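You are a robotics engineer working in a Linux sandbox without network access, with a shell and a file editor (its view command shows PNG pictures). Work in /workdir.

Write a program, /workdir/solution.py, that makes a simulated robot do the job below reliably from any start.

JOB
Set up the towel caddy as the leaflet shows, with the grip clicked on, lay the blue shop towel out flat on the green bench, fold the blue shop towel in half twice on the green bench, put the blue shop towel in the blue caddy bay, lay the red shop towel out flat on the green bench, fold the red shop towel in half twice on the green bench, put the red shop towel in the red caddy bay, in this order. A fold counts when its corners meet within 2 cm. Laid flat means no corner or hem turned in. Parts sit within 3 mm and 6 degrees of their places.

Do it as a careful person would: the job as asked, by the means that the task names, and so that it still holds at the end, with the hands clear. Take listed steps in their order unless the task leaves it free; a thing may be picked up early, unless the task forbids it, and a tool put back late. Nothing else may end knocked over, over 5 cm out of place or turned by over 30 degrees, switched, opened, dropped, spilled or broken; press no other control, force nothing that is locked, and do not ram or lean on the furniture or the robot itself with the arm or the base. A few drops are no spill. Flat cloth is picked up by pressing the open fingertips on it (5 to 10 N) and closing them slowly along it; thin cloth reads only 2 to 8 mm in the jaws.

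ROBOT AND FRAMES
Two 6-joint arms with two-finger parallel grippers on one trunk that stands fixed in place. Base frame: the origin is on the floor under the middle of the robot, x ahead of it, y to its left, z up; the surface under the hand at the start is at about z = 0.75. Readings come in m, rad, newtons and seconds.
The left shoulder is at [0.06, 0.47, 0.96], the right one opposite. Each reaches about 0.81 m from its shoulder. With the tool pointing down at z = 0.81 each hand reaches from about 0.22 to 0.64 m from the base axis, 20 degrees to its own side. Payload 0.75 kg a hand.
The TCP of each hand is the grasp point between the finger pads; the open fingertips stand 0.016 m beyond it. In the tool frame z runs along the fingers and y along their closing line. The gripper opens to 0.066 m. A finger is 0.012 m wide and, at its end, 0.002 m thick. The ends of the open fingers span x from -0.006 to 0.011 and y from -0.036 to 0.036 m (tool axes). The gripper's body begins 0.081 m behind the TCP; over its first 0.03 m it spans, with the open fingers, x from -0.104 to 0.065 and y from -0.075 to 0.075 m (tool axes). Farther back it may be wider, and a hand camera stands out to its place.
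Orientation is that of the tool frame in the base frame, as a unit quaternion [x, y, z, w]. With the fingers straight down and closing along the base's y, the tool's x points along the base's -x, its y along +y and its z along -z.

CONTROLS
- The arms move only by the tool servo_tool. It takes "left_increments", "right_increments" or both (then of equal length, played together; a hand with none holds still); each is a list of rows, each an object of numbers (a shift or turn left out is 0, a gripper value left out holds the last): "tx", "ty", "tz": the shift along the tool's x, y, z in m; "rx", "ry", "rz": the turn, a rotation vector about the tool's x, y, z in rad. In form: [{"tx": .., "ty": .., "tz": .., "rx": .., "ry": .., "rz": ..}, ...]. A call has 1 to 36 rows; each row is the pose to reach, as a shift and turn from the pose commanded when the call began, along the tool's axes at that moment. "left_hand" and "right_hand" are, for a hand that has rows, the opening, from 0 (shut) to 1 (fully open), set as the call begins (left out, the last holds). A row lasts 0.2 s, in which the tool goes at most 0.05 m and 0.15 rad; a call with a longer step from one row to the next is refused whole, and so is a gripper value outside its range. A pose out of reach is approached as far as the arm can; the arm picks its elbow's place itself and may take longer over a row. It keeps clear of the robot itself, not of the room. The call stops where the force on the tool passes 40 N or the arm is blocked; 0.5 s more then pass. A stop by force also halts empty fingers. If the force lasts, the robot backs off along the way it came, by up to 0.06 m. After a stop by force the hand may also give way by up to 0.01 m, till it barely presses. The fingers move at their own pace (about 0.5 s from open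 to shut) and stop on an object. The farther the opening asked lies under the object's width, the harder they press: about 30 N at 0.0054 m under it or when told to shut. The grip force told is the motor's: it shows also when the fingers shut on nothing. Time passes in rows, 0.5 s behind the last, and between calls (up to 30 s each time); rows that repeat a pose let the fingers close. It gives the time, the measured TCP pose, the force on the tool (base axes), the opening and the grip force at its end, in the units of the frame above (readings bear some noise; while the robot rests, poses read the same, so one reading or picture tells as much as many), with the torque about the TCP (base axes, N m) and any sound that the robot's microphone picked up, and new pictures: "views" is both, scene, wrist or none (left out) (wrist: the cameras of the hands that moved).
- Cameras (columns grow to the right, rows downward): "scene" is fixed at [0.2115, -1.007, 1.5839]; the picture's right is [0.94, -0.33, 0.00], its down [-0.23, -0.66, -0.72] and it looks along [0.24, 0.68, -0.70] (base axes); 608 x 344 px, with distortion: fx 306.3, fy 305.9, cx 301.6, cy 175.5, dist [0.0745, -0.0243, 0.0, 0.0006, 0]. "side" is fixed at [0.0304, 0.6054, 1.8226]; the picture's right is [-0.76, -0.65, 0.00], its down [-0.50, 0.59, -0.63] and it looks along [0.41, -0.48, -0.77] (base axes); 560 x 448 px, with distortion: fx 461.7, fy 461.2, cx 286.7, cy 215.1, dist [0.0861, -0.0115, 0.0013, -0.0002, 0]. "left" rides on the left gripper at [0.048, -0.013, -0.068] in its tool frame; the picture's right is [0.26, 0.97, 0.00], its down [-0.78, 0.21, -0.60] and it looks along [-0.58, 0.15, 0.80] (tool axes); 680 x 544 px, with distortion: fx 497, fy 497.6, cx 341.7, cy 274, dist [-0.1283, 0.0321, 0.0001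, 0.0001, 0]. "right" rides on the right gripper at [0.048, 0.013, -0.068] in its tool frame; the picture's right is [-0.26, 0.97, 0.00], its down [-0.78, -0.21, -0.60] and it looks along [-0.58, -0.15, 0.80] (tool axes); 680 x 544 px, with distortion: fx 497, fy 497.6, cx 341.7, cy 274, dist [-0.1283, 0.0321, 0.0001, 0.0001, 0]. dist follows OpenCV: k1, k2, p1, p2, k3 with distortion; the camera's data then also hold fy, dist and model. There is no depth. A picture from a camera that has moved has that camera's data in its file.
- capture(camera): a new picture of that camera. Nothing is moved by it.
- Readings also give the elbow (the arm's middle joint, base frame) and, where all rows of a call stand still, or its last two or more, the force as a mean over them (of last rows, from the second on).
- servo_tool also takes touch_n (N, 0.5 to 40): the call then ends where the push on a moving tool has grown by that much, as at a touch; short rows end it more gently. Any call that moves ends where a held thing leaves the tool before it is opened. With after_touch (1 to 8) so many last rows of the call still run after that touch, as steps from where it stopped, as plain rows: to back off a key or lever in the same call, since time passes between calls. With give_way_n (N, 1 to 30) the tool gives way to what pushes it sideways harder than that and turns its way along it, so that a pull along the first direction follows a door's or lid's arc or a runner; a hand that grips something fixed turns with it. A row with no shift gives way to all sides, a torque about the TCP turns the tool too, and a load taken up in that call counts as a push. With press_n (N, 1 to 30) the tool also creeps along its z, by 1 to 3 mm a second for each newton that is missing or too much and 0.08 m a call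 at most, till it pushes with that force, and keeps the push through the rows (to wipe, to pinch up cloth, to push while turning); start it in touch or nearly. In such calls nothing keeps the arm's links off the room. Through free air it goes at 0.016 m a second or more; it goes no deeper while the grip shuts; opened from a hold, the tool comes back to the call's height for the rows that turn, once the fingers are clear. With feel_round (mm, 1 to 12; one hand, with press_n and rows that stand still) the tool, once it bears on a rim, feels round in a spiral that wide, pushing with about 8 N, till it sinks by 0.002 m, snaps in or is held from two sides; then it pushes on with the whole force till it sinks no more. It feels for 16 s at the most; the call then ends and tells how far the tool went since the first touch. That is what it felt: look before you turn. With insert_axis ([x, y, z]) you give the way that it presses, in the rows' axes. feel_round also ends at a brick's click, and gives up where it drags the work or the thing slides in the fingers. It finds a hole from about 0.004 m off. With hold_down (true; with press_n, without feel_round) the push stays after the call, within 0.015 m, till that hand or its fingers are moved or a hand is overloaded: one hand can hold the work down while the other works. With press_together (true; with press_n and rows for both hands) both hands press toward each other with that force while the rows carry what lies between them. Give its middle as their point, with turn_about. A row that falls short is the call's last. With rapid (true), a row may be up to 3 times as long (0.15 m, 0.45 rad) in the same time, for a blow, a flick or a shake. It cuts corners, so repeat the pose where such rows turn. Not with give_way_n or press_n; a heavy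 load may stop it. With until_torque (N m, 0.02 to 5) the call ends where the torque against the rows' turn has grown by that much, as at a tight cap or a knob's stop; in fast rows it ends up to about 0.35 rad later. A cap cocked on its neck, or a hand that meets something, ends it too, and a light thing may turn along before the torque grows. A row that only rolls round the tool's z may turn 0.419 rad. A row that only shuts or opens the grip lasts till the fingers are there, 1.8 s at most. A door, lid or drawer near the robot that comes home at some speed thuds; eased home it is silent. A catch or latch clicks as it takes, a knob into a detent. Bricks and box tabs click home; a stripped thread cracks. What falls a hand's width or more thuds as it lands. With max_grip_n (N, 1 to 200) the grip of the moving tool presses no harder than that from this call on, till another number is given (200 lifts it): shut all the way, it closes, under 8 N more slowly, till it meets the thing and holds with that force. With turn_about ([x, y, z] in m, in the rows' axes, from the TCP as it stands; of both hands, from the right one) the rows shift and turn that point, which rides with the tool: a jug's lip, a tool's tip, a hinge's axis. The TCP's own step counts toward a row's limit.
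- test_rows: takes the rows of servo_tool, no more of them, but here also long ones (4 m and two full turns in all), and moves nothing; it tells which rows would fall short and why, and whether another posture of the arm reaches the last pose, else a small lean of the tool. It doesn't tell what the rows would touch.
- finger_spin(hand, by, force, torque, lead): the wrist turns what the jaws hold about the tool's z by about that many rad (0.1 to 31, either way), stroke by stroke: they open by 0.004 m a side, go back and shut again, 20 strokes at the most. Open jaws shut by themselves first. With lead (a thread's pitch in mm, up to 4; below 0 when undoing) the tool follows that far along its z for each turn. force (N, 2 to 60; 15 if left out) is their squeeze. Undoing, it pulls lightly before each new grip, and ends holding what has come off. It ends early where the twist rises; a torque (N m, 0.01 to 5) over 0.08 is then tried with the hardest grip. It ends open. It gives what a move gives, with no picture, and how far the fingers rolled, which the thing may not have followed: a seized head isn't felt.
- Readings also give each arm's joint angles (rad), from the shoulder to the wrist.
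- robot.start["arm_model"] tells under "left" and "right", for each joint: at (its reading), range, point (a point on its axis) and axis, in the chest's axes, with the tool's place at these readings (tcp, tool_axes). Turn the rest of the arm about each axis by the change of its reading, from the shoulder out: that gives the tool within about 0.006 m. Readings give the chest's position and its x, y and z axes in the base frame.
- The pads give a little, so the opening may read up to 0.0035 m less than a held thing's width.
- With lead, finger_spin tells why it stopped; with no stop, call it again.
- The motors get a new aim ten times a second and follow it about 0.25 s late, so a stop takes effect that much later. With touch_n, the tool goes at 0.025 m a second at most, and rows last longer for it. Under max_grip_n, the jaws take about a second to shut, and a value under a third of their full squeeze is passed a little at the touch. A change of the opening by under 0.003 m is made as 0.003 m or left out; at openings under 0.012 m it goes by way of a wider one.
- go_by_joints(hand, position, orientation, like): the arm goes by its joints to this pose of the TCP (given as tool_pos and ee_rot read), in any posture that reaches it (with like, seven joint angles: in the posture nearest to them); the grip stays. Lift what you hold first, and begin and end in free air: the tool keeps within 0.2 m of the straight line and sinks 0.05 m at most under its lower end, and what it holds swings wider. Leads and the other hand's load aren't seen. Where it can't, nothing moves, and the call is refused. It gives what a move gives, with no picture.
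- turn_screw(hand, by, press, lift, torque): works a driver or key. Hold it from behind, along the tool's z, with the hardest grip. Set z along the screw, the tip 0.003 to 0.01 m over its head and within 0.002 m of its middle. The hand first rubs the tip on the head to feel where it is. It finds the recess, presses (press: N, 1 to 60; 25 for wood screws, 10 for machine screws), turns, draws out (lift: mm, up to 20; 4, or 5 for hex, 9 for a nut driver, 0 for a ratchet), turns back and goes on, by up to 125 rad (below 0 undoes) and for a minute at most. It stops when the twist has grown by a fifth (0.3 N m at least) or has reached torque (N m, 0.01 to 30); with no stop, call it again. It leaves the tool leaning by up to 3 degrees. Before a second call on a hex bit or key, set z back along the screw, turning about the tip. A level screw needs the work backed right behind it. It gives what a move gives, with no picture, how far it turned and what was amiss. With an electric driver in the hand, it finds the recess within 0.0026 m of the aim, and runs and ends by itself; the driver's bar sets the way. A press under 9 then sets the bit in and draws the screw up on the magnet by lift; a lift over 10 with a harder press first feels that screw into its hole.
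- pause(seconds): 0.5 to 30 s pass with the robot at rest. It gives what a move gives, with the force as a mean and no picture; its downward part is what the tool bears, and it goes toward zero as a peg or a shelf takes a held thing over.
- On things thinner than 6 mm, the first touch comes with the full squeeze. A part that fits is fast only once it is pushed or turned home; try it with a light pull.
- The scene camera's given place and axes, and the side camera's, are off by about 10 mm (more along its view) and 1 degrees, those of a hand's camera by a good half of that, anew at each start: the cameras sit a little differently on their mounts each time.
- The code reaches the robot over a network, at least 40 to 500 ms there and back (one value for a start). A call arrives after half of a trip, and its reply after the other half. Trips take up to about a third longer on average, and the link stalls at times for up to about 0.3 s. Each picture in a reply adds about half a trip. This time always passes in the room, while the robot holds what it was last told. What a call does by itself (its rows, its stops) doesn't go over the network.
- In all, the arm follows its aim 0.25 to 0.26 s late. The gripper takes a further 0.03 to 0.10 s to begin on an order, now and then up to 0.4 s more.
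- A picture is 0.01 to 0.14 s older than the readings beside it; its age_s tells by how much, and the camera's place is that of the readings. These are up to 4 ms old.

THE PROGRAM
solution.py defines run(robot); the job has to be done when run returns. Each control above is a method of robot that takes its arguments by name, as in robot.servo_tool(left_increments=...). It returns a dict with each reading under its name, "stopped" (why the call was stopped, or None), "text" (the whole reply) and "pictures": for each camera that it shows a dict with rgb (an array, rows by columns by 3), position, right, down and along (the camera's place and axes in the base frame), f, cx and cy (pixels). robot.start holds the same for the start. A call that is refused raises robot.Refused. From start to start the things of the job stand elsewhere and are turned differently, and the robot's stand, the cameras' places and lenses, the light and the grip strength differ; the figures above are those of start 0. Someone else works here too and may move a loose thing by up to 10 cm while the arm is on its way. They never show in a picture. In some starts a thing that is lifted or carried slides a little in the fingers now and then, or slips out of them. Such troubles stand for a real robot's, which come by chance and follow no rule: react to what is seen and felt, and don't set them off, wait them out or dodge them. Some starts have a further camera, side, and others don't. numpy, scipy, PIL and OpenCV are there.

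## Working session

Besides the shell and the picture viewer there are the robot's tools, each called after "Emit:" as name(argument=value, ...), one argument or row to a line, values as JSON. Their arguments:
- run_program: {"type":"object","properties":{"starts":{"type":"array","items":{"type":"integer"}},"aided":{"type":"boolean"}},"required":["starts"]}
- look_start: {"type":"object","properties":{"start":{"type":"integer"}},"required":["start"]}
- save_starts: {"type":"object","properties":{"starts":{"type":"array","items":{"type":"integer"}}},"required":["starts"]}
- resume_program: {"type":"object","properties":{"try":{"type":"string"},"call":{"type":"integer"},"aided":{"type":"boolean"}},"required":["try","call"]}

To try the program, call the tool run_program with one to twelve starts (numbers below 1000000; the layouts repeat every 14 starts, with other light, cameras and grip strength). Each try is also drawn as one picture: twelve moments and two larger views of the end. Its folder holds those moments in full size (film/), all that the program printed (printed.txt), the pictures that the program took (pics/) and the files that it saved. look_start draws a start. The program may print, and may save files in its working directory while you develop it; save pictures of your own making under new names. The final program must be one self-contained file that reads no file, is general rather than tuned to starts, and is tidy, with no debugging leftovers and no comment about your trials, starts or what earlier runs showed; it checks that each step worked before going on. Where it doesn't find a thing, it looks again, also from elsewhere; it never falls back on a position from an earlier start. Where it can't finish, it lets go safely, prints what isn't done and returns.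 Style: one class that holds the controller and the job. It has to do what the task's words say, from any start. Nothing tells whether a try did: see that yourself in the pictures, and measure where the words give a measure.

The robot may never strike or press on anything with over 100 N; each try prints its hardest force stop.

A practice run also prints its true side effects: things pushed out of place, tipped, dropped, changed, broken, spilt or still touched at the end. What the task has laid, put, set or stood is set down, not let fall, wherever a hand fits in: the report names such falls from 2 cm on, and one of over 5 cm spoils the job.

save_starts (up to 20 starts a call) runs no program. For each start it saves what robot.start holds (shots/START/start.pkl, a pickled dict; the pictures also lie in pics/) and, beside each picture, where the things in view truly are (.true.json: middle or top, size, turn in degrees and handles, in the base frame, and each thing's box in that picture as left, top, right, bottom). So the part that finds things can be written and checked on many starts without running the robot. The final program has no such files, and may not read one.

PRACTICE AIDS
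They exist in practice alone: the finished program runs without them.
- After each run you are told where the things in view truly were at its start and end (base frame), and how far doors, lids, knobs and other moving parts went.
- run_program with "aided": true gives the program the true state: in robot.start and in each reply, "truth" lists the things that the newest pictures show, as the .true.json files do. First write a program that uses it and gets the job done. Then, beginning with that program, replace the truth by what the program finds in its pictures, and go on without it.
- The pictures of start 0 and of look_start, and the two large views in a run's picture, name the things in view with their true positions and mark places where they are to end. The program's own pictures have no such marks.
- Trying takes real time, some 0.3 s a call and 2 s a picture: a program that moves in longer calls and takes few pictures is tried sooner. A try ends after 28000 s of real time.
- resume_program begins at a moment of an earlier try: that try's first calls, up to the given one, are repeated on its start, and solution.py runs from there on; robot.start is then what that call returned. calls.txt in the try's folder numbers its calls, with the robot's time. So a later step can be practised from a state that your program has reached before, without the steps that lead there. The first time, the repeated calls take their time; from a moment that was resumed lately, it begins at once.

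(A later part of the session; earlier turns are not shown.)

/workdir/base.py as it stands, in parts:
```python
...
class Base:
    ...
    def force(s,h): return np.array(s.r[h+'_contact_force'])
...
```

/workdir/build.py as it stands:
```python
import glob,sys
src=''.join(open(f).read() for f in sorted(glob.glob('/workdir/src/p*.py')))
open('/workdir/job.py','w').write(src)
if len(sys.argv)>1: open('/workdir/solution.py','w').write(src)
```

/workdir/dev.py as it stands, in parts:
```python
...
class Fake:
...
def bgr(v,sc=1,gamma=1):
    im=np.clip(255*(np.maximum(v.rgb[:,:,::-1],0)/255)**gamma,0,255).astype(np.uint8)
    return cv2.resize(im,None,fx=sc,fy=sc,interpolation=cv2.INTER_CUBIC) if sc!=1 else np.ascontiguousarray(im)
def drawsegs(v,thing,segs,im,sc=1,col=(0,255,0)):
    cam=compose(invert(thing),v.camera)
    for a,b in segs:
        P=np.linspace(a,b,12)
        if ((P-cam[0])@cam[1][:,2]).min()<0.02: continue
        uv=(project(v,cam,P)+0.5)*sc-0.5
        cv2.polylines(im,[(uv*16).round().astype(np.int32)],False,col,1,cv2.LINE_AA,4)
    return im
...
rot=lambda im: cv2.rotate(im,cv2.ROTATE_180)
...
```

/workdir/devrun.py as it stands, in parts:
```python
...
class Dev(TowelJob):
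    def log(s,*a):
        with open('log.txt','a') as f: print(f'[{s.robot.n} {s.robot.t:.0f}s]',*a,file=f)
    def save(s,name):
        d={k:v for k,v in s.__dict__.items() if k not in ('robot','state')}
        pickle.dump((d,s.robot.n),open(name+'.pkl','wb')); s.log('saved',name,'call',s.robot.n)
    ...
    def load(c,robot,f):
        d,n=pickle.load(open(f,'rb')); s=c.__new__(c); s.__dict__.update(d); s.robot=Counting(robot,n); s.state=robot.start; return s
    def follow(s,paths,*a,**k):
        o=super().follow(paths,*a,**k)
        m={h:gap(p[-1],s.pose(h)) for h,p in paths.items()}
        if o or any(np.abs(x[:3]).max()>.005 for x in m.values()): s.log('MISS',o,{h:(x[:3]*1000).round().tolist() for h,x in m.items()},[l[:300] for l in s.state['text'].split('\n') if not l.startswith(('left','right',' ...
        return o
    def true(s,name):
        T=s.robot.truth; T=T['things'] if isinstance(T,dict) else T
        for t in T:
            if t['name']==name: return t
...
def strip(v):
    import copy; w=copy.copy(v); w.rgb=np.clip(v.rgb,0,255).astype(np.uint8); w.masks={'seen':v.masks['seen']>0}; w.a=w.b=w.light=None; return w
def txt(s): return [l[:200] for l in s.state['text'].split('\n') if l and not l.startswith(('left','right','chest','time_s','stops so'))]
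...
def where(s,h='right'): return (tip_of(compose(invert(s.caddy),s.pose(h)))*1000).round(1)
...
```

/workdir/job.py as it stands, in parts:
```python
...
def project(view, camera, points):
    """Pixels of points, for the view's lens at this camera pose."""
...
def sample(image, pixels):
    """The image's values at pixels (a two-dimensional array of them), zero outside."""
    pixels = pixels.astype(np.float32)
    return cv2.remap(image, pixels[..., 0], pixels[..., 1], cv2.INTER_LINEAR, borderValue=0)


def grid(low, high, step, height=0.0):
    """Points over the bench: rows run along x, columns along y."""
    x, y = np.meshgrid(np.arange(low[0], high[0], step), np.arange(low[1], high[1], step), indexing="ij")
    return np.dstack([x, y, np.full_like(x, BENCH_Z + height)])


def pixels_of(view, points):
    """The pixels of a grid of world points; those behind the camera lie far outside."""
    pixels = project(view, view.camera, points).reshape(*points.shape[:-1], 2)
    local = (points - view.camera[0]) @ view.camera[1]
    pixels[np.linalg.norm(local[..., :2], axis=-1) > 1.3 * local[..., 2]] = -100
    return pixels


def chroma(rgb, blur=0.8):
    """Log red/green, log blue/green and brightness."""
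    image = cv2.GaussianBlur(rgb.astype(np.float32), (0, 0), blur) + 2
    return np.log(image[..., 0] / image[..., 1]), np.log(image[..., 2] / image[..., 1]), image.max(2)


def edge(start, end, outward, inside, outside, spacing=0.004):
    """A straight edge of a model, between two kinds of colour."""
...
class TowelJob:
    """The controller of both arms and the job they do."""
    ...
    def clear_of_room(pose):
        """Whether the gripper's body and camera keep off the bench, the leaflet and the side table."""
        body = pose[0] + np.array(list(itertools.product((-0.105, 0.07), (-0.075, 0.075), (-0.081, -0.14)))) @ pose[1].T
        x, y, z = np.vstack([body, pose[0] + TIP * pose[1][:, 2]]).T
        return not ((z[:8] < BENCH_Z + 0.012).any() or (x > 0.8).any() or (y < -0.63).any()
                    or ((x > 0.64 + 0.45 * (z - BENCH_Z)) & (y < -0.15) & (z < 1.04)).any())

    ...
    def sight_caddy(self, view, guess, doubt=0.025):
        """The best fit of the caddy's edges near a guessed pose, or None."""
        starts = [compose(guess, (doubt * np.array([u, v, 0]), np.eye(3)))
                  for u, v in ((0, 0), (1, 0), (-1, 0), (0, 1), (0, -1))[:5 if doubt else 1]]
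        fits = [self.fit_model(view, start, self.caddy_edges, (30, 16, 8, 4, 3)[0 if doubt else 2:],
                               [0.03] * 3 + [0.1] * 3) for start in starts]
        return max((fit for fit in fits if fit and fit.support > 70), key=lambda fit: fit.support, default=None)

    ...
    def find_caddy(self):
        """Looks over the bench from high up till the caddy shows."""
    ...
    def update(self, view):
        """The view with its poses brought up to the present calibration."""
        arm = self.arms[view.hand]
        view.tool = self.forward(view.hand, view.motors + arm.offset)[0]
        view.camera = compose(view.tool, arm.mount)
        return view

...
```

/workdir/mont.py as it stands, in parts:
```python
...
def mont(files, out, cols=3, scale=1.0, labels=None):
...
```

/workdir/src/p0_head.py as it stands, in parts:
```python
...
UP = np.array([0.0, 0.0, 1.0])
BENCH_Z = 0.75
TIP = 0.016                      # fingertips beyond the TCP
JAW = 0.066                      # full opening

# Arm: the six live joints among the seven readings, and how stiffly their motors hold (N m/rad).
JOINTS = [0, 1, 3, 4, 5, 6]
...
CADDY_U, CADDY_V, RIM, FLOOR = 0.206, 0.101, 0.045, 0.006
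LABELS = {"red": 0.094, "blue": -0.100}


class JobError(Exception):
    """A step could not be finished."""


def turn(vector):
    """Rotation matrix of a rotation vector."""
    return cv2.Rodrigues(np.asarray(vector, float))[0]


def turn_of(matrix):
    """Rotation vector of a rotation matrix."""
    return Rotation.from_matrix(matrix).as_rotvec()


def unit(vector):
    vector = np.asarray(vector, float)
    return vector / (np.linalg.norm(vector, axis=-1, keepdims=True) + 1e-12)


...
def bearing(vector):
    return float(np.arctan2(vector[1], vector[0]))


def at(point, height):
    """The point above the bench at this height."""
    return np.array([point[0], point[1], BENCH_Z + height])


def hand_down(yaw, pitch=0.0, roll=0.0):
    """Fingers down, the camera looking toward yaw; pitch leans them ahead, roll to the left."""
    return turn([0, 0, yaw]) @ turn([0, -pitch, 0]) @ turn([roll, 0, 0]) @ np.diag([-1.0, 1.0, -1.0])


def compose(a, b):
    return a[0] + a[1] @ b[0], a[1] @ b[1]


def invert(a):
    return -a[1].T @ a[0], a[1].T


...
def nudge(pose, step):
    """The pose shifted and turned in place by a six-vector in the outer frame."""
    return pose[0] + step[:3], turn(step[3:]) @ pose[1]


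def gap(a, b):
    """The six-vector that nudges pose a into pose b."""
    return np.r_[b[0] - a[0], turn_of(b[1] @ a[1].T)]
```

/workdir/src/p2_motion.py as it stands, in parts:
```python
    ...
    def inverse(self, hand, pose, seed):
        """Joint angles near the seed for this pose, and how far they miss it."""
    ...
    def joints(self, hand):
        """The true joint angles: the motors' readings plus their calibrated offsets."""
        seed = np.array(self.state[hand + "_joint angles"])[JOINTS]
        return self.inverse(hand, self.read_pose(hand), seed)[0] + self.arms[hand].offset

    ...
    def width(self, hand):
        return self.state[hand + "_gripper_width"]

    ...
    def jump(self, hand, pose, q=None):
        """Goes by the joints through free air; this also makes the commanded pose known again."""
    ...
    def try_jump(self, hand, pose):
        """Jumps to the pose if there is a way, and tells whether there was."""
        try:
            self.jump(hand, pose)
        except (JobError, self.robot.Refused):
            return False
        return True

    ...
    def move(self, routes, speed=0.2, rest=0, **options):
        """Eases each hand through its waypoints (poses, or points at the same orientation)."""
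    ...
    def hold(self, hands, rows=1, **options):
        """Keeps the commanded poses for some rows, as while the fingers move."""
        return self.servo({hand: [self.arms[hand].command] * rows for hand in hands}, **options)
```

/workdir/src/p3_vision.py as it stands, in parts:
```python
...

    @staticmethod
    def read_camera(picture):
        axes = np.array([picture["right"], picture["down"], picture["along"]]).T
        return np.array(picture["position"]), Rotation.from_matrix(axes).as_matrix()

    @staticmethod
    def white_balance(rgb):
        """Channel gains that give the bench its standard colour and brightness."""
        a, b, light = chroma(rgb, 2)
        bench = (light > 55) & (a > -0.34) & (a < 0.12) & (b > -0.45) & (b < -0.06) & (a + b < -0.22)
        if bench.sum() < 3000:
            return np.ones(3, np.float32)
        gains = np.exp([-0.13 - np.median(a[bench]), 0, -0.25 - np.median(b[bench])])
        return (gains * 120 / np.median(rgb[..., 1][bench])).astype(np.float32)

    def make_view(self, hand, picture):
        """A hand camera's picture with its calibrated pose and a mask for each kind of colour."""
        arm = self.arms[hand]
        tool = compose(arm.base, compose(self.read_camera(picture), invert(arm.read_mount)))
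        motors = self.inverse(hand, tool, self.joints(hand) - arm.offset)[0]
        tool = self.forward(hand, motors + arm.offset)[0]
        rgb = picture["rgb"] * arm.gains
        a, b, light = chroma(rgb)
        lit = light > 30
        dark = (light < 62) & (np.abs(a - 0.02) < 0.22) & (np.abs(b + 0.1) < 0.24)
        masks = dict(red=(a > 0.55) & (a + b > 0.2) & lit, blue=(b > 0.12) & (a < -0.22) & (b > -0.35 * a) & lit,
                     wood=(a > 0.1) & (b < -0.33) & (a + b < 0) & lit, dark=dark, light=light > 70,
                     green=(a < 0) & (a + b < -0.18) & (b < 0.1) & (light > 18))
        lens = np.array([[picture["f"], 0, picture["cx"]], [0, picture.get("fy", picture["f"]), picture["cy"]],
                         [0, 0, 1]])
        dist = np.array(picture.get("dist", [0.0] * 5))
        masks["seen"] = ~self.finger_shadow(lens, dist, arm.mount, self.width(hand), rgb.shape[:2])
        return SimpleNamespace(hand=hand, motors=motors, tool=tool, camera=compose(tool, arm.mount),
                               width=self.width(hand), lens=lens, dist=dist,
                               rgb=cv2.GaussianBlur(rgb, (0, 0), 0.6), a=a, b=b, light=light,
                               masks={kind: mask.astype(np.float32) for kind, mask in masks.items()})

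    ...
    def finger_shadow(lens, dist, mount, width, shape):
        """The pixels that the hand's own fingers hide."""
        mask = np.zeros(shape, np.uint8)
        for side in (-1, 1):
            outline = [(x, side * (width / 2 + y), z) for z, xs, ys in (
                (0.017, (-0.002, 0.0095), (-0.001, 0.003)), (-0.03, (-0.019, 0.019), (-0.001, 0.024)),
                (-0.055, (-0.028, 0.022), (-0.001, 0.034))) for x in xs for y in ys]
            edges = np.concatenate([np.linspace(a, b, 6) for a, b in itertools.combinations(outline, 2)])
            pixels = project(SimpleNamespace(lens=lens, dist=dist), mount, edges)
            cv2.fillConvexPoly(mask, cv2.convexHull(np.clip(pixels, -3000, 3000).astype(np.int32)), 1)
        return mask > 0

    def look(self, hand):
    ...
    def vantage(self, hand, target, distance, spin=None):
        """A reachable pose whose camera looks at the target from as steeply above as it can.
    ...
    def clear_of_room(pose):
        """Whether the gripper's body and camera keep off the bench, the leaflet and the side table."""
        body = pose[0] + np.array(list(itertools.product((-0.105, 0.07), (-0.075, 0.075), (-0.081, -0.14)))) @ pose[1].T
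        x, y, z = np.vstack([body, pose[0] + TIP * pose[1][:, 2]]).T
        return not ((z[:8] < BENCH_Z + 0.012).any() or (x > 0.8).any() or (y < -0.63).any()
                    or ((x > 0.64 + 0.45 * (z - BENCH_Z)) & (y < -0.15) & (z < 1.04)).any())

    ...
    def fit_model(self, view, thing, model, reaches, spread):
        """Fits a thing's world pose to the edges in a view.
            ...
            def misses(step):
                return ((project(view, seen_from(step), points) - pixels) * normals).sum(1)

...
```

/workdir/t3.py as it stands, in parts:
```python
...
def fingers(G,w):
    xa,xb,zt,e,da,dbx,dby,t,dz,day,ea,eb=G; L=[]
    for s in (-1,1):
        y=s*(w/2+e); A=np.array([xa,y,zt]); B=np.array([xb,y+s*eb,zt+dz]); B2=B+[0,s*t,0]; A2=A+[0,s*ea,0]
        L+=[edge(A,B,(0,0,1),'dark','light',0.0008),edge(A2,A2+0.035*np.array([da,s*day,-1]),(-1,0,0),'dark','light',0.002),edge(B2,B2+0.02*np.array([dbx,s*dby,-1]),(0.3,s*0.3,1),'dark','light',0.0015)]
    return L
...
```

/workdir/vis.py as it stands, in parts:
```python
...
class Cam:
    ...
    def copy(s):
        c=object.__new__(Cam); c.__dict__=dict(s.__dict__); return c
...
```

View /workdir/v/a.png

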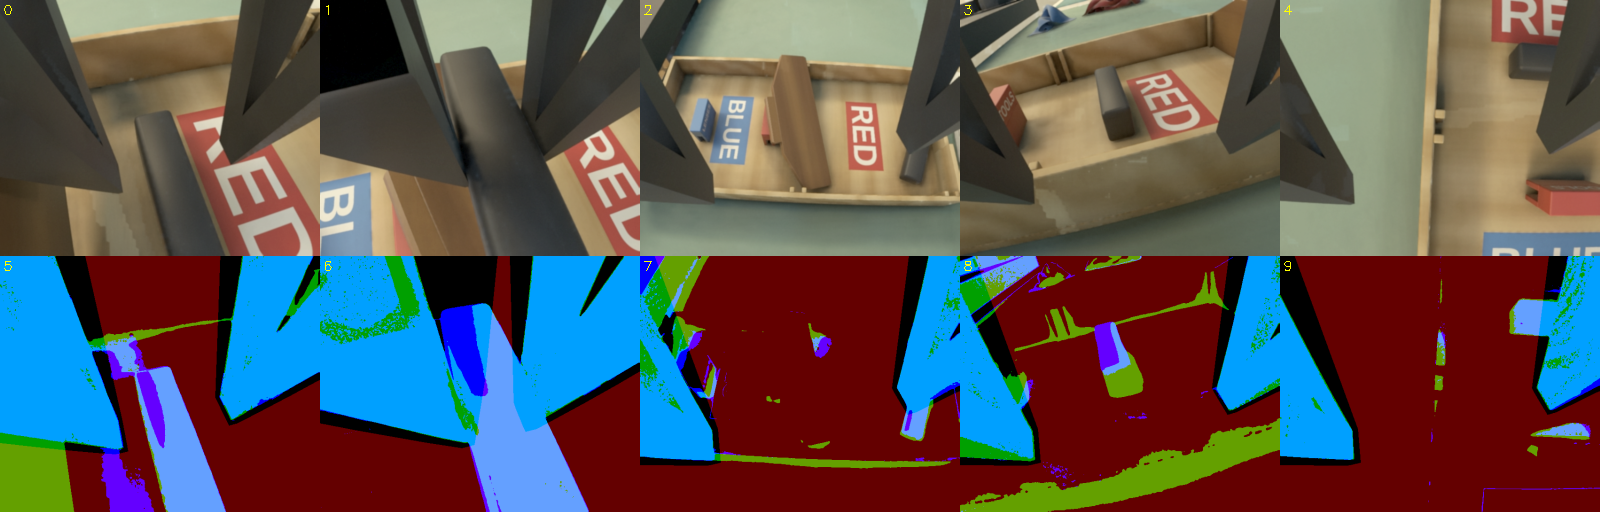

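```bash
cd /workdir; python3 - <<'EOF'
import re
p='src/p0_head.py'; s=open(p).read()
s=s.replace('''LABELS = {"red": 0.094, "blue": -0.100}
''','''LABELS = {"red": 0.094, "blue": -0.100}
SPARE_SLOT = 0.190

# The parts, in the leaflet's order. Each is a plate across the caddy with its origin in the middle of
# its foot: half of its outline (v, z), its thickness and how its edges are rounded. hold is the height
# of the fingertips on it and entry its height over the seat where it first meets the caddy. It goes in
# leaning toward +u or -u, so that one edge catches while it slides in from beside its place.
CLIP = dict(outline=[(0.025, 0), (0.025, 0.040)], thick=0.015, rounded=0.0005, hold=0.029, by_ends=True,
            entry=0.030, push=12)
PARTS = [
    SimpleNamespace(name="divider", colour="brown", thick=0.008, rounded=0.0, hold=0.050, by_ends=False, pitch=0.0,
                    outline=[(0.094, 0), (0.094, 0.039), (0.045, 0.060), (0.030, 0.060), (0.030, 0.072)],
                    seat=(0, 0, FLOOR), entry=0.039, lean=0.26, beside=-0.0025, push=6),
    SimpleNamespace(name="grip", colour="grey", thick=0.020, rounded=0.003, hold=0.010, by_ends=False, pitch=0.0,
                    outline=[(0.042, 0), (0.042, 0.026)], seat=(0, 0, 0.066), entry=0.012, lean=-0.26, beside=-0.003,
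                    push=22),
    SimpleNamespace(name="red clip", colour="red", pitch=0.1, seat=(0.203, 0, 0.015), lean=-0.26, beside=-0.003, **CLIP),
    SimpleNamespace(name="blue clip", colour="blue", pitch=-0.3, seat=(-0.203, 0, 0.015), lean=0.26, beside=0.003,
                    **CLIP)]
''')
s=s.replace('''JAW = 0.066                      # full opening
''','''JAW = 0.066                      # full opening
FINGERTIP = np.array([0.0039, 0.0, 0.0155])
''').replace("TIP = 0.016                      # fingertips beyond the TCP\n","")
s=s.replace('''def compose(a, b):''','''def fingertips_at(point, rotation):
    """The tool's pose that puts the fingertips at the point."""
    return np.asarray(point, float) - rotation @ FINGERTIP, rotation


def fingertips_of(pose):
    return pose[0] + pose[1] @ FINGERTIP


def placed(u=0.0, v=0.0, z=0.0):
    return np.array([u, v, z], float), np.eye(3)


def raised(pose, height):
    return pose[0] + height * UP, pose[1]


def compose(a, b):''')
open(p,'w').write(s)
p='src/p3_vision.py'; s=open(p).read()
s=s.replace("pose[0] + TIP * pose[1][:, 2]","fingertips_of(pose)")
old=s[s.index('    def make_view'):s.index('    @staticmethod\n    def finger_shadow')]
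new='''    @staticmethod
    def classify(rgb):
        """A mask for each kind of colour, and for what may lie beside each colour of part."""
        a, b, light = chroma(rgb)
        lit = light > 30
        masks = dict(red=(a > 0.55) & (a + b > 0.2) & lit, blue=(b > 0.12) & (a < -0.22) & (b > -0.35 * a) & lit,
                     wood=(a > 0.1) & (b < -0.33) & (a + b < 0) & lit, light=light > 70,
                     dark=(light < 62) & (np.abs(a - 0.02) < 0.22) & (np.abs(b + 0.1) < 0.24),
                     green=(a < 0) & (a + b < -0.18) & (b < 0.1) & (light > 18))
        masks["brown"] = (a > 0.33) & (a + b < 0) & ~masks["red"]
        masks["grey"] = ((np.abs(a - 0.03) < 0.17) & (b > -0.36) & (b < 0.14) & (a + b > -0.25) & (light < 125)
                         | (light < 46) & (np.abs(a) < 0.3))
        masks.update({"not " + part.colour: ~masks[part.colour] & ~masks["dark"] for part in PARTS})
        return {kind: mask.astype(np.float32) for kind, mask in masks.items()}

    def make_view(self, hand, picture):
        """A hand camera's picture with its calibrated pose and its colour masks."""
        arm = self.arms[hand]
        tool = compose(arm.base, compose(self.read_camera(picture), invert(arm.read_mount)))
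        motors = self.inverse(hand, tool, self.joints(hand) - arm.offset)[0]
        rgb = picture["rgb"] * arm.gains
        lens = np.array([[picture["f"], 0, picture["cx"]], [0, picture.get("fy", picture["f"]), picture["cy"]],
                         [0, 0, 1]])
        dist = np.array(picture.get("dist", [0.0] * 5))
        masks = self.classify(rgb)
        masks["seen"] = 1 - self.finger_shadow(lens, dist, arm.mount, self.width(hand), rgb.shape[:2])
        return self.update(SimpleNamespace(hand=hand, motors=motors, width=self.width(hand), lens=lens, dist=dist,
                                           rgb=cv2.GaussianBlur(rgb, (0, 0), 0.6), masks=masks))

'''
s=s.replace(old,new).replace("        return mask > 0\n","        return mask.astype(np.float32)\n")
s=s.replace('''    @staticmethod
    def finger_edges''','''    @staticmethod
    def part_edges(part, eye):
        """The part's silhouette, seen from a point in its frame."""
        ring = np.array([(0, v, z) for v, z in part.outline] + [(0, -v, z) for v, z in part.outline[::-1]])
        normals = unit(np.cross(np.roll(ring, -1, 0) - ring, [1, 0, 0]))
        facing = ((eye - ring) * normals).sum(1) > 0
        half, corners, lines = np.array([part.thick / 2, 0, 0]), [], []
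        for k, (start, end) in enumerate(zip(ring, np.roll(ring, -1, 0))):
            corners += [(start + side * half, end + side * half, normals[k] + [side, 0, 0]) for side in (-1, 1)
                        if facing[k] != (side * eye[0] > half[0])]
            if facing[k] != facing[k - 1]:
                corners.append((start - half, start + half, normals[k] + normals[k - 1]))
        for start, end, outward in corners:
            along = unit(end - start)
            grazing = unit(np.cross(along, start - eye))
            shift = part.rounded * (grazing * np.sign(grazing @ outward) - outward)
            lines.append(edge(start + shift + part.rounded * along, end + shift - part.rounded * along, outward,
                              part.colour, "not " + part.colour, 0.002))
        return lines

    @staticmethod
    def finger_edges''')
open(p,'w').write(s)
EOF
cat > src/p5_caddy.py <<'EOF'
    # ----------------------------------------------------------------------- caddy

    def in_caddy(self, u, v=0.0, z=0.0):
        return compose(self.caddy, placed(u, v, z))[0]

    def view_from_above(self, hand, target, distance, spin=None):
        """A view of the target, or None where the hand has no way there."""
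        pose = self.vantage(hand, target, distance, spin)
        return self.look(hand) if pose and self.try_jump(hand, pose) else None

    def track_caddy(self, view, reaches=(16, 8, 4, 3)):
        """Brings the caddy's place up to date from a view. Tells whether enough of it showed."""
        fit = self.fit_model(view, self.caddy, self.caddy_edges, reaches, [0.003, 0.003, 1e-5, 1e-4, 1e-4, 0.01])
        if not fit or fit.support < max(40, 0.6 * fit.traced):
            return False
        self.caddy = (at(fit.pose[0], 0), turn([0, 0, bearing(fit.pose[1][:, 0])]))
        return True

    def survey(self, places=((-0.10, 0.0), (0.11, 0.0))):
        """Views of places in and round the caddy, with the caddy's own place checked first."""
        for _ in range(3):
            views = []
            for u, v in places:
                view = self.view_from_above("right", self.in_caddy(u, v), 0.33, bearing(self.caddy[1][:, 0]))
                views += [view] if view else []
            sights = [self.sight_caddy(view, self.caddy, 0) for view in views]
            if any(sight and sight.support > 120 for sight in sights) and any(map(self.track_caddy, views)):
                return views
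            pose = self.find_caddy().pose
            self.caddy = (at(pose[0], 0), turn([0, 0, bearing(pose[1][:, 0])]))
        raise JobError("the caddy is not to be seen")

    def sight_part(self, part, view, guess, spread, reaches=(24, 12, 6, 4, 3)):
        """The fit of a part near a guessed pose, with the share of its silhouette that was found."""
        fit = self.fit_model(view, guess, lambda eye: self.part_edges(part, eye), reaches, spread)
        if fit:
            points = np.concatenate([line.points for line in self.part_edges(part, fit.camera[0])])
            in_sight = sample(view.masks["seen"], project(view, fit.camera, points)[None]).sum()
            fit.share = fit.support / max(in_sight, 0.5 * len(points))
        return fit

    def search_part(self, part, views):
        """Rough poses at which the views show the part standing."""
        step, height, length = 0.002, part.outline[1][1], 2 * part.outline[0][0]
        points = grid((0.16, -0.66), (0.72, 0.1), step, FLOOR + height)
        votes = []
        for view in views:
            pixels = pixels_of(view, points)
            vote = sample(view.masks["seen"] * (2 * view.masks[part.colour] - 1), pixels)
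            if part.colour in LABELS:
                drop = (view.camera[0][2] - BENCH_Z - FLOOR) / (view.camera[0][2] - points[0, 0, 2])
                behind = (view.camera[0] + drop * (points - view.camera[0]) - self.caddy[0]) @ self.caddy[1]
                vote[(np.abs(behind[..., 0] - LABELS[part.colour]) < 0.028) & (np.abs(behind[..., 1]) < 0.058)
                     & (vote > 0)] = 0.3
            votes.append(vote)
        least = np.min(votes, 0)
        shape = np.where(least < -0.5, -1, np.max(votes, 0)).astype(np.float32)
        x, y = np.mgrid[-55:56, -55:56] * step
        yaws, scores = bearing(self.caddy[1][:, 0]) + np.arange(-15, 15) * np.pi / 30, []
        for yaw in yaws:
            beyond = np.maximum(np.abs(x * np.cos(yaw) + y * np.sin(yaw)) - part.thick / 2,
                                np.abs(y * np.cos(yaw) - x * np.sin(yaw)) - length / 2)
            core, ring = beyond < 0, (beyond > 0.002) & (beyond < 0.01)
            scores.append(cv2.filter2D(shape, -1, core / core.sum() - 0.7 * ring / ring.sum()))
        score, best, poses = np.max(scores, 0), np.argmax(scores, 0), []
        for _ in range(3):
            k = np.unravel_index(score.argmax(), score.shape)
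            inside = (np.abs((points[k] - self.caddy[0]) @ self.caddy[1])[:2] < [CADDY_U, CADDY_V]).all()
            poses.append((at(points[k], FLOOR * inside), turn([0, 0, yaws[best[k]]])))
            score[np.linalg.norm(points - points[k], axis=2) < 0.02] = -1
        return poses

    def find_part(self, part):
        """The pose at which the part stands."""
        for places in (((-0.10, 0), (0.11, 0)), ((-0.05, 0.08), (0.05, -0.08), (0.15, 0.05), (-0.17, 0.0)),
                       ((0, 0), (-0.1, 0.2), (0.12, 0.2), (-0.1, -0.17), (0.1, -0.17))):
            views = self.survey(places)
            guesses = self.search_part(part, views)
            if part is PARTS[0]:
                guesses.append(compose(self.caddy, placed(SPARE_SLOT, 0, FLOOR)))
            fits = [self.sight_part(part, view, guess, STANDING) for guess in guesses for view in views]
            best = max(filter(None, fits), key=lambda fit: fit.share, default=None)
            self.log(part.name, "find", [fit and round(fit.share, 2) for fit in fits], best and self.rel(best.pose))
            if best and best.share > 0.4:
                return best.pose
        raise JobError(f"the {part.name} is not to be seen")

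    @staticmethod
    def grasp_of(part):
        """The tool's pose on the part, in the part's frame."""
        return fingertips_at((0, 0, part.hold), hand_down(0.0 if part.by_ends else np.pi / 2, part.pitch))

    def settle(self, hand, pose, **options):
        """Comes straight down onto a pose and makes up for what the soft arm then misses."""
        self.move({hand: [raised(pose, 0.004), pose]}, speed=0.08, rest=1, **options)

    def pick_part(self, part):
        """Finds the part, takes it and lifts it clear of the caddy's rim. Tells whether it is held."""
        pose, grasp = self.find_part(part), self.grasp_of(part)
        size = 2 * part.outline[0][0] if part.by_ends else part.thick
        self.jump("right", raised(compose(pose, grasp), 0.11))
        self.move({"right": raised(compose(pose, grasp), 0.045)}, grip={"right": 1.0})
        fit = self.sight_part(part, self.look("right"), pose, STANDING)
        self.log("hover", fit and (fit.share, fit.support, self.rel(fit.pose)))
        if not fit or fit.share < 0.25:
            return False
        goal = compose(fit.pose, grasp)
        self.move({"right": raised(goal, 0.03)}, grip={"right": (size + 0.016) / JAW})
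        self.move({"right": goal}, speed=0.08, rest=1)
        self.hold(["right"], grip={"right": 0.0}, max_grip_n=200)
        self.log("shut", self.width("right"), self.rel(compose(self.pose("right"), invert(grasp))))
        if abs(self.width("right") - size + 0.001) > 0.003:
            return False
        self.held = compose(invert(self.pose("right")), fit.pose)
        self.move({"right": raised(goal, RIM + 0.005)}, speed=0.08)
        return self.width("right") > size - 0.004

    def check_held(self, part):
        """Updates the caddy's place and the part's place in the fingers. Tells whether both showed."""
        view = self.look("right")
        free, fixed = (0.003, 0.08), (0.0002, 0.002)
        across, along = (free, fixed) if part.by_ends else (fixed, free)
        fit = self.sight_part(part, view, compose(view.tool, self.held),
                              [across[0], along[0], free[0], along[1], across[1], fixed[1]], (48, 24, 12, 6, 4, 3))
        before = self.caddy
        tracked = self.track_caddy(view)
        self.log("held", fit and (fit.share, fit.support, fit.traced, gap(placed(), compose(invert(compose(view.tool, self.held)), fit.pose)) * 1000), tracked, gap(before, self.caddy) * 1000)
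        if fit and fit.support > 15:
            self.held = compose(invert(view.tool), fit.pose)
        return tracked

    def part_at(self, part, u=0.0, v=0.0, z=0.0, lean=0.0):
        """The tool's pose that has the held part this far off its seat."""
        offset = (np.add(part.seat, (u, v, z)), turn([0, lean, 0]))
        return compose(compose(self.caddy, offset), invert(self.held))

    def insert_part(self, part):
        """Feels the held part into its place. Tells whether it went in."""
        beside, lean, top = part.beside, part.lean, part.entry - 0.001
        aside = -0.008 if part.by_ends else 0.0
        self.move({"right": [self.part_at(part, beside, aside, top + z, lean) for z in (0.012, 0.004)]}, speed=0.08)
        keys = [(0, beside, aside, top + 0.004, lean, 0), (3, beside, aside, top, lean, 2),
                (5, beside, aside, top, lean, 5), (9, beside, aside, top, lean, 5),
                (15, -0.7 * beside, aside, top, lean, 5), (19, -0.3 * beside, aside, top - 0.003, 0, 4),
                (22, 0, aside, top - 0.007, 0, 2), (23, 0, aside, top - 0.007, 0, 2)]
        rows = np.arange(1, keys[-1][0] + 1)
        u, v, z, lean, push = (np.interp(rows, [key[0] for key in keys], column) for column in list(zip(*keys))[1:])
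        if not part.by_ends:
            v += 0.002 * np.sin(np.clip(rows - 4, 0, 12) * np.pi / 3) * np.interp(rows, (10, 12), (1, 0.6))
        stopped = self.follow({"right": [self.part_at(part, *row) for row in zip(u, v, z, lean)]},
                              forces={"right": np.outer(push, -UP)})
        short = self.pose("right")[0][2] - self.arms["right"].goal[0][2]
        self.log("entered", stopped, short * 1000, self.state["right_contact_force"])
        return not stopped and short < 0.0015

    def press(self, pose, force):
        """Pushes down at a pose with growing force. Returns how far above it the hand ends."""
        for push in np.arange(force % 6 or 6, force + 1, 6):
            stopped = self.follow({"right": [pose] * 3}, forces={"right": np.outer([push - 4, push - 2, push], -UP)})
            short = self.pose("right")[0][2] - pose[0][2]
            self.log("press", push, stopped, short * 1000, self.state["right_contact_force"], self.txt())
            if stopped:
                break
        return short

    def install(self, part):
        """One try at putting the part in its place."""
        if not self.pick_part(part):
            return
        here = compose(invert(self.caddy), compose(self.pose("right"), self.held))[0] - part.seat
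        clear = (0.1 if part is PARTS[2] else 0.06) - part.seat[2]
        over = max(clear, part.entry + 0.02)
        self.move({"right": [self.part_at(part, here[0], here[1], over), self.part_at(part, z=over),
                             self.part_at(part, z=part.entry + 0.015)]}, speed=0.15)
        self.check_held(part)
        if not self.insert_part(part):
            self.move({"right": self.part_at(part, z=part.entry + 0.015)}, speed=0.08)
            self.check_held(part)
            self.insert_part(part)
        if part.by_ends:
            path = [self.part_at(part, 0, v, z) for v, z in (
                (-0.008, 0.018), (-0.007, 0.013), (-0.005, 0.009), (-0.003, 0.008), (-0.002, 0.007), (-0.001, 0.007),
                (0, 0.007), (0.001, 0.0065), (0.0015, 0.006), (0, 0.005), (0, 0.005))]
            self.follow({"right": path})
            self.log("notch", (self.pose("right")[0][2] - path[-1][0][2]) * 1000, self.state["right_contact_force"])
            self.hold(["right"], grip={"right": 1.0})
            top = compose(self.caddy, fingertips_at(np.add(part.seat, (0, 0, 0.0415)), hand_down(0.0, part.pitch)))
            self.move({"right": raised(top, 0.025)})
            self.hold(["right"], grip={"right": 0.0})
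            self.move({"right": raised(top, 0.003)}, speed=0.06)
            self.press(top, part.push)
        else:
            self.move({"right": self.part_at(part, z=0.002)}, speed=0.05)
            self.press(self.part_at(part), part.push)
            self.follow({"right": [self.part_at(part)] * 2})
            self.hold(["right"], grip={"right": (part.thick + 0.02) / JAW})

    def seated(self, part):
        """Whether a look from close by shows the part in its place."""
        self.move({"right": self.pose("right")[0] + 0.05 * UP})
        seat = compose(self.caddy, placed(*part.seat))
        pose = compose(seat, fingertips_at((0.06 if part.seat[0] < 0 else -0.06, 0, 0.12), hand_down(0.0, -0.7 if part.seat[0] < 0 else 0.0)))
        self.move({"right": pose}, grip={"right": 1.0})
        view = self.look("right")
        self.track_caddy(view)
        seat = compose(self.caddy, placed(*part.seat))
        fit = self.sight_part(part, view, seat, [0.0005, 0.002, 0.004, 0.05, 0.005, 0.005])
        self.log("seated", part.name, fit and (fit.share, fit.support, gap(placed(), compose(invert(seat), fit.pose)) * 1000))
        return True

    def set_up_caddy(self):
        for part in PARTS:
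            self.install(part)
            self.seated(part)
            self.mark(part)

EOF
sed -i 's/^SPARE_SLOT = 0.190/SPARE_SLOT = 0.190\nSTANDING = [0.01, 0.01, 0.0002, 0.002, 0.002, 0.1]      # how far a standing part may be from a guess/' src/p0_head.py
python3 - <<'EOF'
p='/workdir/devrun.py'; s=open(p).read()
s=s.replace("    def true(s,name):","""    def rel(s,pose):
        p=compose(invert(s.caddy),pose); return (p[0]*1000).round(1).tolist(),np.degrees(turn_of(p[1])).round(1).tolist()
    def txt(s): return txt(s)
    def mark(s,part): s.save(part.name.replace(' ','_'))
    def look(s,hand):
        v=super().look(hand); os.makedirs('views',exist_ok=True)
        pickle.dump((strip(v),s.caddy,getattr(s,'held',None),s.robot.truth),open(f'views/{s.robot.n:03d}.pkl','wb')); return v
    def true(s,name):""")
s=s.replace("w.a=w.b=w.light=None; ","")
open(p,'w').write(s)
EOF
cat >> dev.py <<'EOF'
def loadview(f):
    v,c,held,truth=pickle.load(open(f,'rb')); v.rgb=v.rgb.astype(np.float32); seen=v.masks['seen'].astype(np.float32); v.masks=TowelJob.classify(v.rgb); v.masks['seen']=seen; return v,c,held,truth
def drawpart(v,part,pose,im,col=(0,255,0)):
    cam=compose(invert(pose),v.camera); return drawsegs(v,pose,[(l.points[0],l.points[-1]) for l in TowelJob.part_edges(part,cam[0])],im,1,col)
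EOF
python3 build.py; cat > t1.py <<'EOF'
from dev import *
import copy
np.set_printoptions(precision=2)
s=TowelJob(Fake(0))
V=pickle.load(open('runs/022_start0/views.pkl','rb')); V0=pickle.load(open('runs/020_start0/views.pkl','rb'))
def prep(x):
    v,f,c=x; v=copy.copy(v); v.rgb=v.rgb.astype(np.float32); seen=v.masks['seen'].astype(np.float32); v.masks=s.classify(v.rgb); v.masks['seen']=seen; v.camera=c; return v
I=[]
for D,n,k,pos in ((V,'div_hover',0,(190,0,6)),(V,'div_held',0,(0,0,48)),(V0,'div',0,(190,0,6)),(V0,'far',0,(190,0,6)),(V,'grip_hover',1,(52,1,6)),(V,'grip_held',1,(1,-2,82)),(V0,'grip',1,(50,0,6)),(V0,'grip2',1,(50,0,6)),(V,'red_held',2,(204,-1,41)),(V,'blue_hover',3,(-136,1,6)),(V,'blue_held',3,(-201,1,43)),(V0,'red',2,(-42,0,6))):
    v=prep(D[n]); part=PARTS[k]; g=placed(*np.array(pos)/1000); t=time.time()
    f=s.sight_part(part,v,g,[.003]*3+[.03]*3,(48,24,12,6,4,3) if 'held' in n else (24,12,6,4,3))
    im=bgr(v,1,.7); drawpart(v,part,g,im,(255,0,255))
    if f: drawpart(v,part,f.pose,im); print(n,round(f.share,2),f.support,f.traced,gap(g,f.pose)*1000,round(time.time()-t,2))
    I.append(rot(im))
mont(I,'v/a.png',4,.58)
EOF
python3 t1.py
```

```text
div_hover 0.61 80 124 [  4.84   0.05  -0.1   32.67 -77.22  12.61] 0.04
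div_held 0.15 19 19 [ 0.04 -0.    0.65  0.8  13.83  0.39] 0.05
div 0.76 161 200 [ 3.64  1.07 -2.7  20.18  4.14 17.95] 0.04
far 0.2 49 72 [ -6.88   0.81  -2.95   0.34  81.77 -12.  ] 0.04
grip_hover 0.96 80 81 [  2.47   1.81  -2.06  38.51 -16.28  13.35] 0.02
grip_held 0.95 53 60 [-0.29  0.76  0.71 -4.72 -9.89  2.98] 0.03
grip 0.89 100 101 [  0.7   -0.73  -0.    23.1  -16.73   1.15] 0.02
grip2 0.99 111 111 [ 0.79 -0.29  0.26 -0.79  0.45  2.88] 0.02
red_held 1.19 86 99 [  1.8    0.07   0.15 -15.01 -18.86 -25.15] 0.03
blue_hover 0.75 75 76 [ 0.61 -0.18 -0.2   6.01 -1.37  0.12] 0.02
blue_held 0.88 59 78 [  1.01  -2.48  -1.9  -45.53   3.68 -13.49] 0.03
red 0.81 81 88 [ 0.27  2.43 -0.72 11.6   0.08  7.73] 0.02
```

View /workdir/v/a.png

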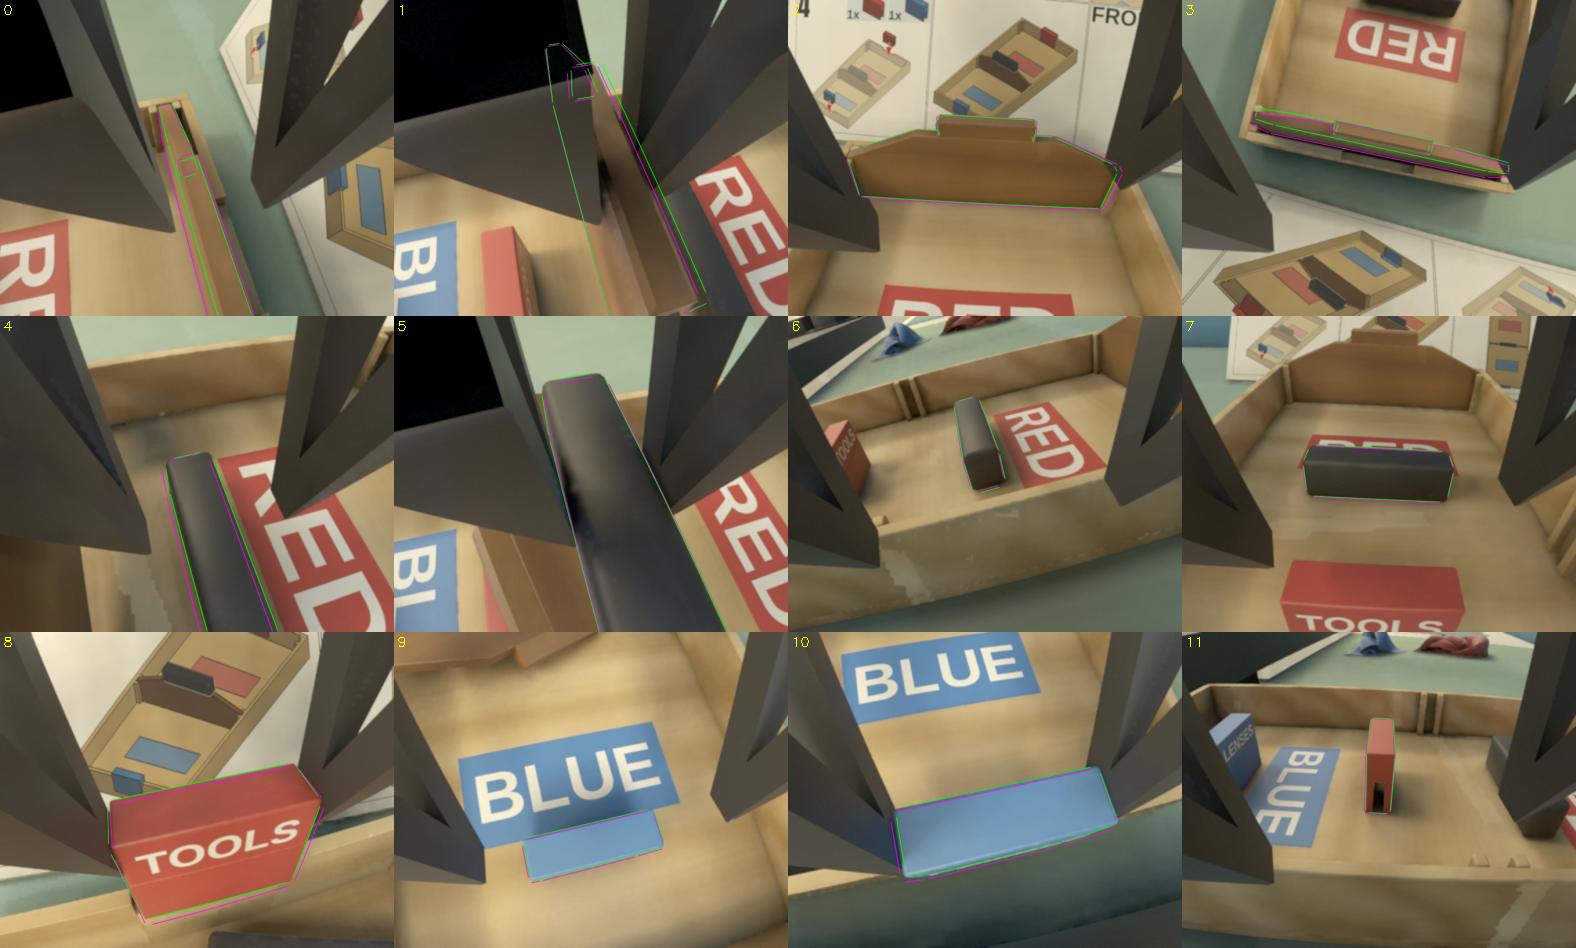

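```bash
cd /workdir; python3 - <<'EOF'
p='src/p5_caddy.py'; s=open(p).read()
def swap(a,b,new):
    global s
    i=s.index(a); j=s.index(b,i); s=s[:i]+new+s[j:]
swap('    def in_caddy','    def track_caddy','''    def view_caddy(self, u, v, distance, yaw, pitch):
        """The right hand's view of a place in the caddy's frame, or None where it has no way there."""
        mount = self.arms["right"].mount
        rotation = hand_down(np.radians(yaw), np.radians(pitch)) @ mount[1]
        pose = compose(self.caddy, compose(((u, v, 0.03) - distance * rotation[:, 2], rotation), invert(mount)))
        return self.look("right") if self.clear_of_room(pose) and self.try_jump("right", pose) else None

''')
swap('    def survey','    def sight_part','''    def survey(self, places):
        """Views of places in and round the caddy, with the caddy's own place checked first."""
        for _ in range(3):
            views = list(filter(None, (self.view_caddy(*place) for place in places)))
            sights = [sight for view in views for sight in [self.sight_caddy(view, self.caddy, 0)] if sight]
            sight = max(sights, key=lambda sight: sight.support, default=None)
            if sight and sight.support > 120 and self.track_caddy(sight.view):
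                return views
            pose = self.find_caddy().pose
            self.caddy = (at(pose[0], 0), turn([0, 0, bearing(pose[1][:, 0])]))
        raise JobError("the caddy is not to be seen")

''')
swap('    def find_part','    @staticmethod\n    def grasp_of','''    def find_part(self, part):
        """The pose at which the part stands."""
        for places in SURVEYS:
            views = self.survey(places)
            guesses = self.search_part(part, views)
            if part is DIVIDER:
                guesses.append(compose(self.caddy, placed(*SPARE_SLOT)))
            fits = [self.sight_part(part, view, guess, STANDING) for guess in guesses for view in views]
            best = max(filter(None, fits), key=lambda fit: fit.share, default=None)
            self.log(part.name, "find", [fit and round(float(fit.share), 2) for fit in fits], best and self.rel(best.pose))
            if best and best.share > 0.4:
                return best.pose
        raise JobError(f"the {part.name} is not to be seen")

''')
swap('    def settle','    def check_held','''    def pick_part(self, part):
        """Finds the part, takes it and lifts it clear of the caddy's rim. Tells whether it is held."""
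        pose, grasp = self.find_part(part), self.grasp_of(part)
        parked = np.abs(compose(invert(self.caddy), pose)[0] - SPARE_SLOT).max() < 0.006 and part is DIVIDER
        size = 2 * part.outline[0][0] if part.by_ends else part.thick
        self.jump("right", raised(compose(pose, grasp), 0.11))
        self.move({"right": raised(compose(pose, grasp), 0.06)}, grip={"right": 1.0})
        view = self.look("right")
        if parked:
            before = self.caddy
            if not self.track_caddy(view):
                self.log("not tracked")
                return False
            self.log("hover", gap(before, self.caddy) * 1000)
            pose = compose(self.caddy, placed(*SPARE_SLOT))
        else:
            fit = self.sight_part(part, view, pose, STANDING)
            self.log("hover", fit and (fit.share, fit.support, self.rel(fit.pose)))
            if not fit or fit.share < 0.3:
                return False
            pose = fit.pose
        goal = compose(pose, grasp)
        self.move({"right": raised(goal, 0.035)}, grip={"right": (size + 0.016) / JAW})
        self.move({"right": goal}, speed=0.08, rest=1)
        self.hold(["right"], grip={"right": 0.0}, max_grip_n=200)
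        self.log("shut", self.width("right"), self.rel(compose(self.pose("right"), invert(grasp))))
        if abs(self.width("right") - size + 0.001) > 0.003:
            return False
        shift = gap(placed(), compose(grasp, compose(invert(self.pose("right")), pose)))
        self.held = compose(invert(grasp), nudge(placed(), shift * self.play_of(part)))
        self.move({"right": raised(goal, RIM + 0.005)}, speed=0.08)
        return self.width("right") > size - 0.004

    @staticmethod
    def play_of(part):
        """The freedoms in which a held part may lie off its place between the fingers."""
        return np.array([1, 0, 1, 0, 1, 0] if part.by_ends else [0, 1, 1, 1, 0, 0])

''')
swap('        free, fixed = (0.003','        before = self.caddy\n        tracked','''        spread = np.where(self.play_of(part), [0.003] * 3 + [0.08] * 3, [0.0001] * 3 + [0.001] * 3)
        fit = self.sight_part(part, view, compose(view.tool, self.held), spread, (48, 24, 12, 6, 4, 3))
''')
s=s.replace("if fit and fit.support > 15:","if fit and fit.share > 0.4:")
swap('        seat = compose(self.caddy, placed(*part.seat))\n        pose =','        self.track_caddy(view)\n        seat','''        self.hold(["right"], grip={"right": 1.0})
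        view = self.view_caddy(*part.view)
''')
s=s.replace("self.pose(\"right\")[0] + 0.05 * UP","at(self.pose(\"right\")[0], 0.15)")
open(p,'w').write(s)
p='src/p0_head.py'; s=open(p).read()
s=s.replace("SPARE_SLOT = 0.190","""SPARE_SLOT = (0.190, 0.0, FLOOR)

# Looks at the caddy: the place (u, v), the camera's distance and the hand's yaw and pitch (degrees).
SURVEYS = [[(0.10, 0, 0.30, 0, -5), (-0.04, 0, 0.30, 0, -50), (-0.10, 0, 0.28, 0, -28)],
           [(0.08, 0, 0.33, 90, -20), (-0.08, 0, 0.33, 90, -20), (0, 0, 0.33, -80, -20), (0.16, 0, 0.25, 0, -15)],
           [(0, 0, 0.36, 0, -30), (-0.1, 0.2, 0.33, 0, -25), (0.12, 0.2, 0.33, 0, -10), (-0.1, -0.17, 0.3, 0, -25),
            (0.1, -0.17, 0.3, 0, -10)]]""")
s=s.replace("beside=-0.0025, push=6)","beside=-0.0025, push=6,\n                    view=(-0.01, 0, 0.22, 180, 0))")
s=s.replace("push=22)","push=22, view=(0.03, 0, 0.24, 0, 10))")
s=s.replace("beside=-0.003, **CLIP)","beside=-0.003,\n                    view=(0.17, 0, 0.20, 0, 5), **CLIP)")
s=s.replace("                    **CLIP)]","                    view=(-0.17, 0, 0.20, 170, 5), **CLIP)]\nDIVIDER = PARTS[0]")
s=s.replace("view=(-0.01, 0, 0.22, 180, 0)","view=(0.0, 0, 0.26, 170, 5)")
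open(p,'w').write(s)
EOF
python3 build.py
cat > solution.py <<'EOF'
import sys; sys.path.insert(0,'/workdir')
from devrun import *
@guarded
def run(robot):
    s=Dev.load(robot,'/workdir/runs/009_start0/cal.pkl'); s.set_up_caddy()
EOF
```

```text
(no output)
```

Emit:
resume_program(
  try="009_start0",
  call=39,
  aided=true,
)

```text
start 0: the program ran to its end; ended at 242 s after 101 calls; force stops 0; side effects: none; picture: runs/024_start0/film.png
truly, at the start (base frame, m): towel caddy middle [0.417, -0.388, 0.772], turned -86.0 degrees; caddy divider middle [0.607, -0.374, 0.792], turned -86.0 degrees; blue name clip middle [0.28, -0.398, 0.776], turned -86.0 degrees; red name clip middle [0.375, -0.391, 0.776], turned -86.0 degrees; divider grip middle [0.467, -0.384, 0.769], turned -86.0 degrees; blue shop towel middle [0.297, 0.231, 0.768], its own corners [[0.32, 0.31, 0.751], [0.263, 0.245, 0.751], [0.245, 0.111, 0.751], [0.38, 0.222, 0.751]], 24% lying open; green bench top [0.52, -0.05, 0.75], turned -90.0 degrees; blue caddy bay top [0.318, -0.395, 0.756], turned -86.0 degrees; red shop towel middle [0.499, 0.257, 0.767], its own corners [[0.396, 0.22, 0.752], [0.456, 0.223, 0.751], [0.594, 0.3, 0.751], [0.478, 0.359, 0.751]], 28% lying open; red caddy bay top [0.511, -0.381, 0.756], turned -86.0 degrees
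truly, at the end (base frame, m): towel caddy middle [0.415, -0.389, 0.772], turned -85.0 degrees; caddy divider middle [0.415, -0.388, 0.792], turned -85.0 degrees; blue name clip middle [0.213, -0.405, 0.785], turned -86.0 degrees; red name clip middle [0.617, -0.376, 0.789], turned -85.0 degrees; divider grip middle [0.415, -0.388, 0.829], turned -85.0 degrees; blue shop towel middle [0.297, 0.231, 0.768], its own corners [[0.32, 0.31, 0.751], [0.263, 0.245, 0.751], [0.245, 0.111, 0.751], [0.38, 0.222, 0.751]], 24% lying open; green bench top [0.52, -0.05, 0.75], turned -90.0 degrees; blue caddy bay top [0.315, -0.397, 0.756], turned -85.0 degrees; red shop towel middle [0.499, 0.257, 0.767], its own corners [[0.396, 0.22, 0.752], [0.456, 0.223, 0.751], [0.594, 0.3, 0.751], [0.478, 0.359, 0.751]], 28% lying open; red caddy bay top [0.509, -0.381, 0.756], turned -85.0 degrees; mug middle [0.39, -0.77, 0.972], turned -120.0 degrees; mug middle [0.57, -0.75, 0.972], turned -160.0 degrees; towel caddy leaflet middle [0.759, -0.38, 0.883], turned -90.0 degrees
```

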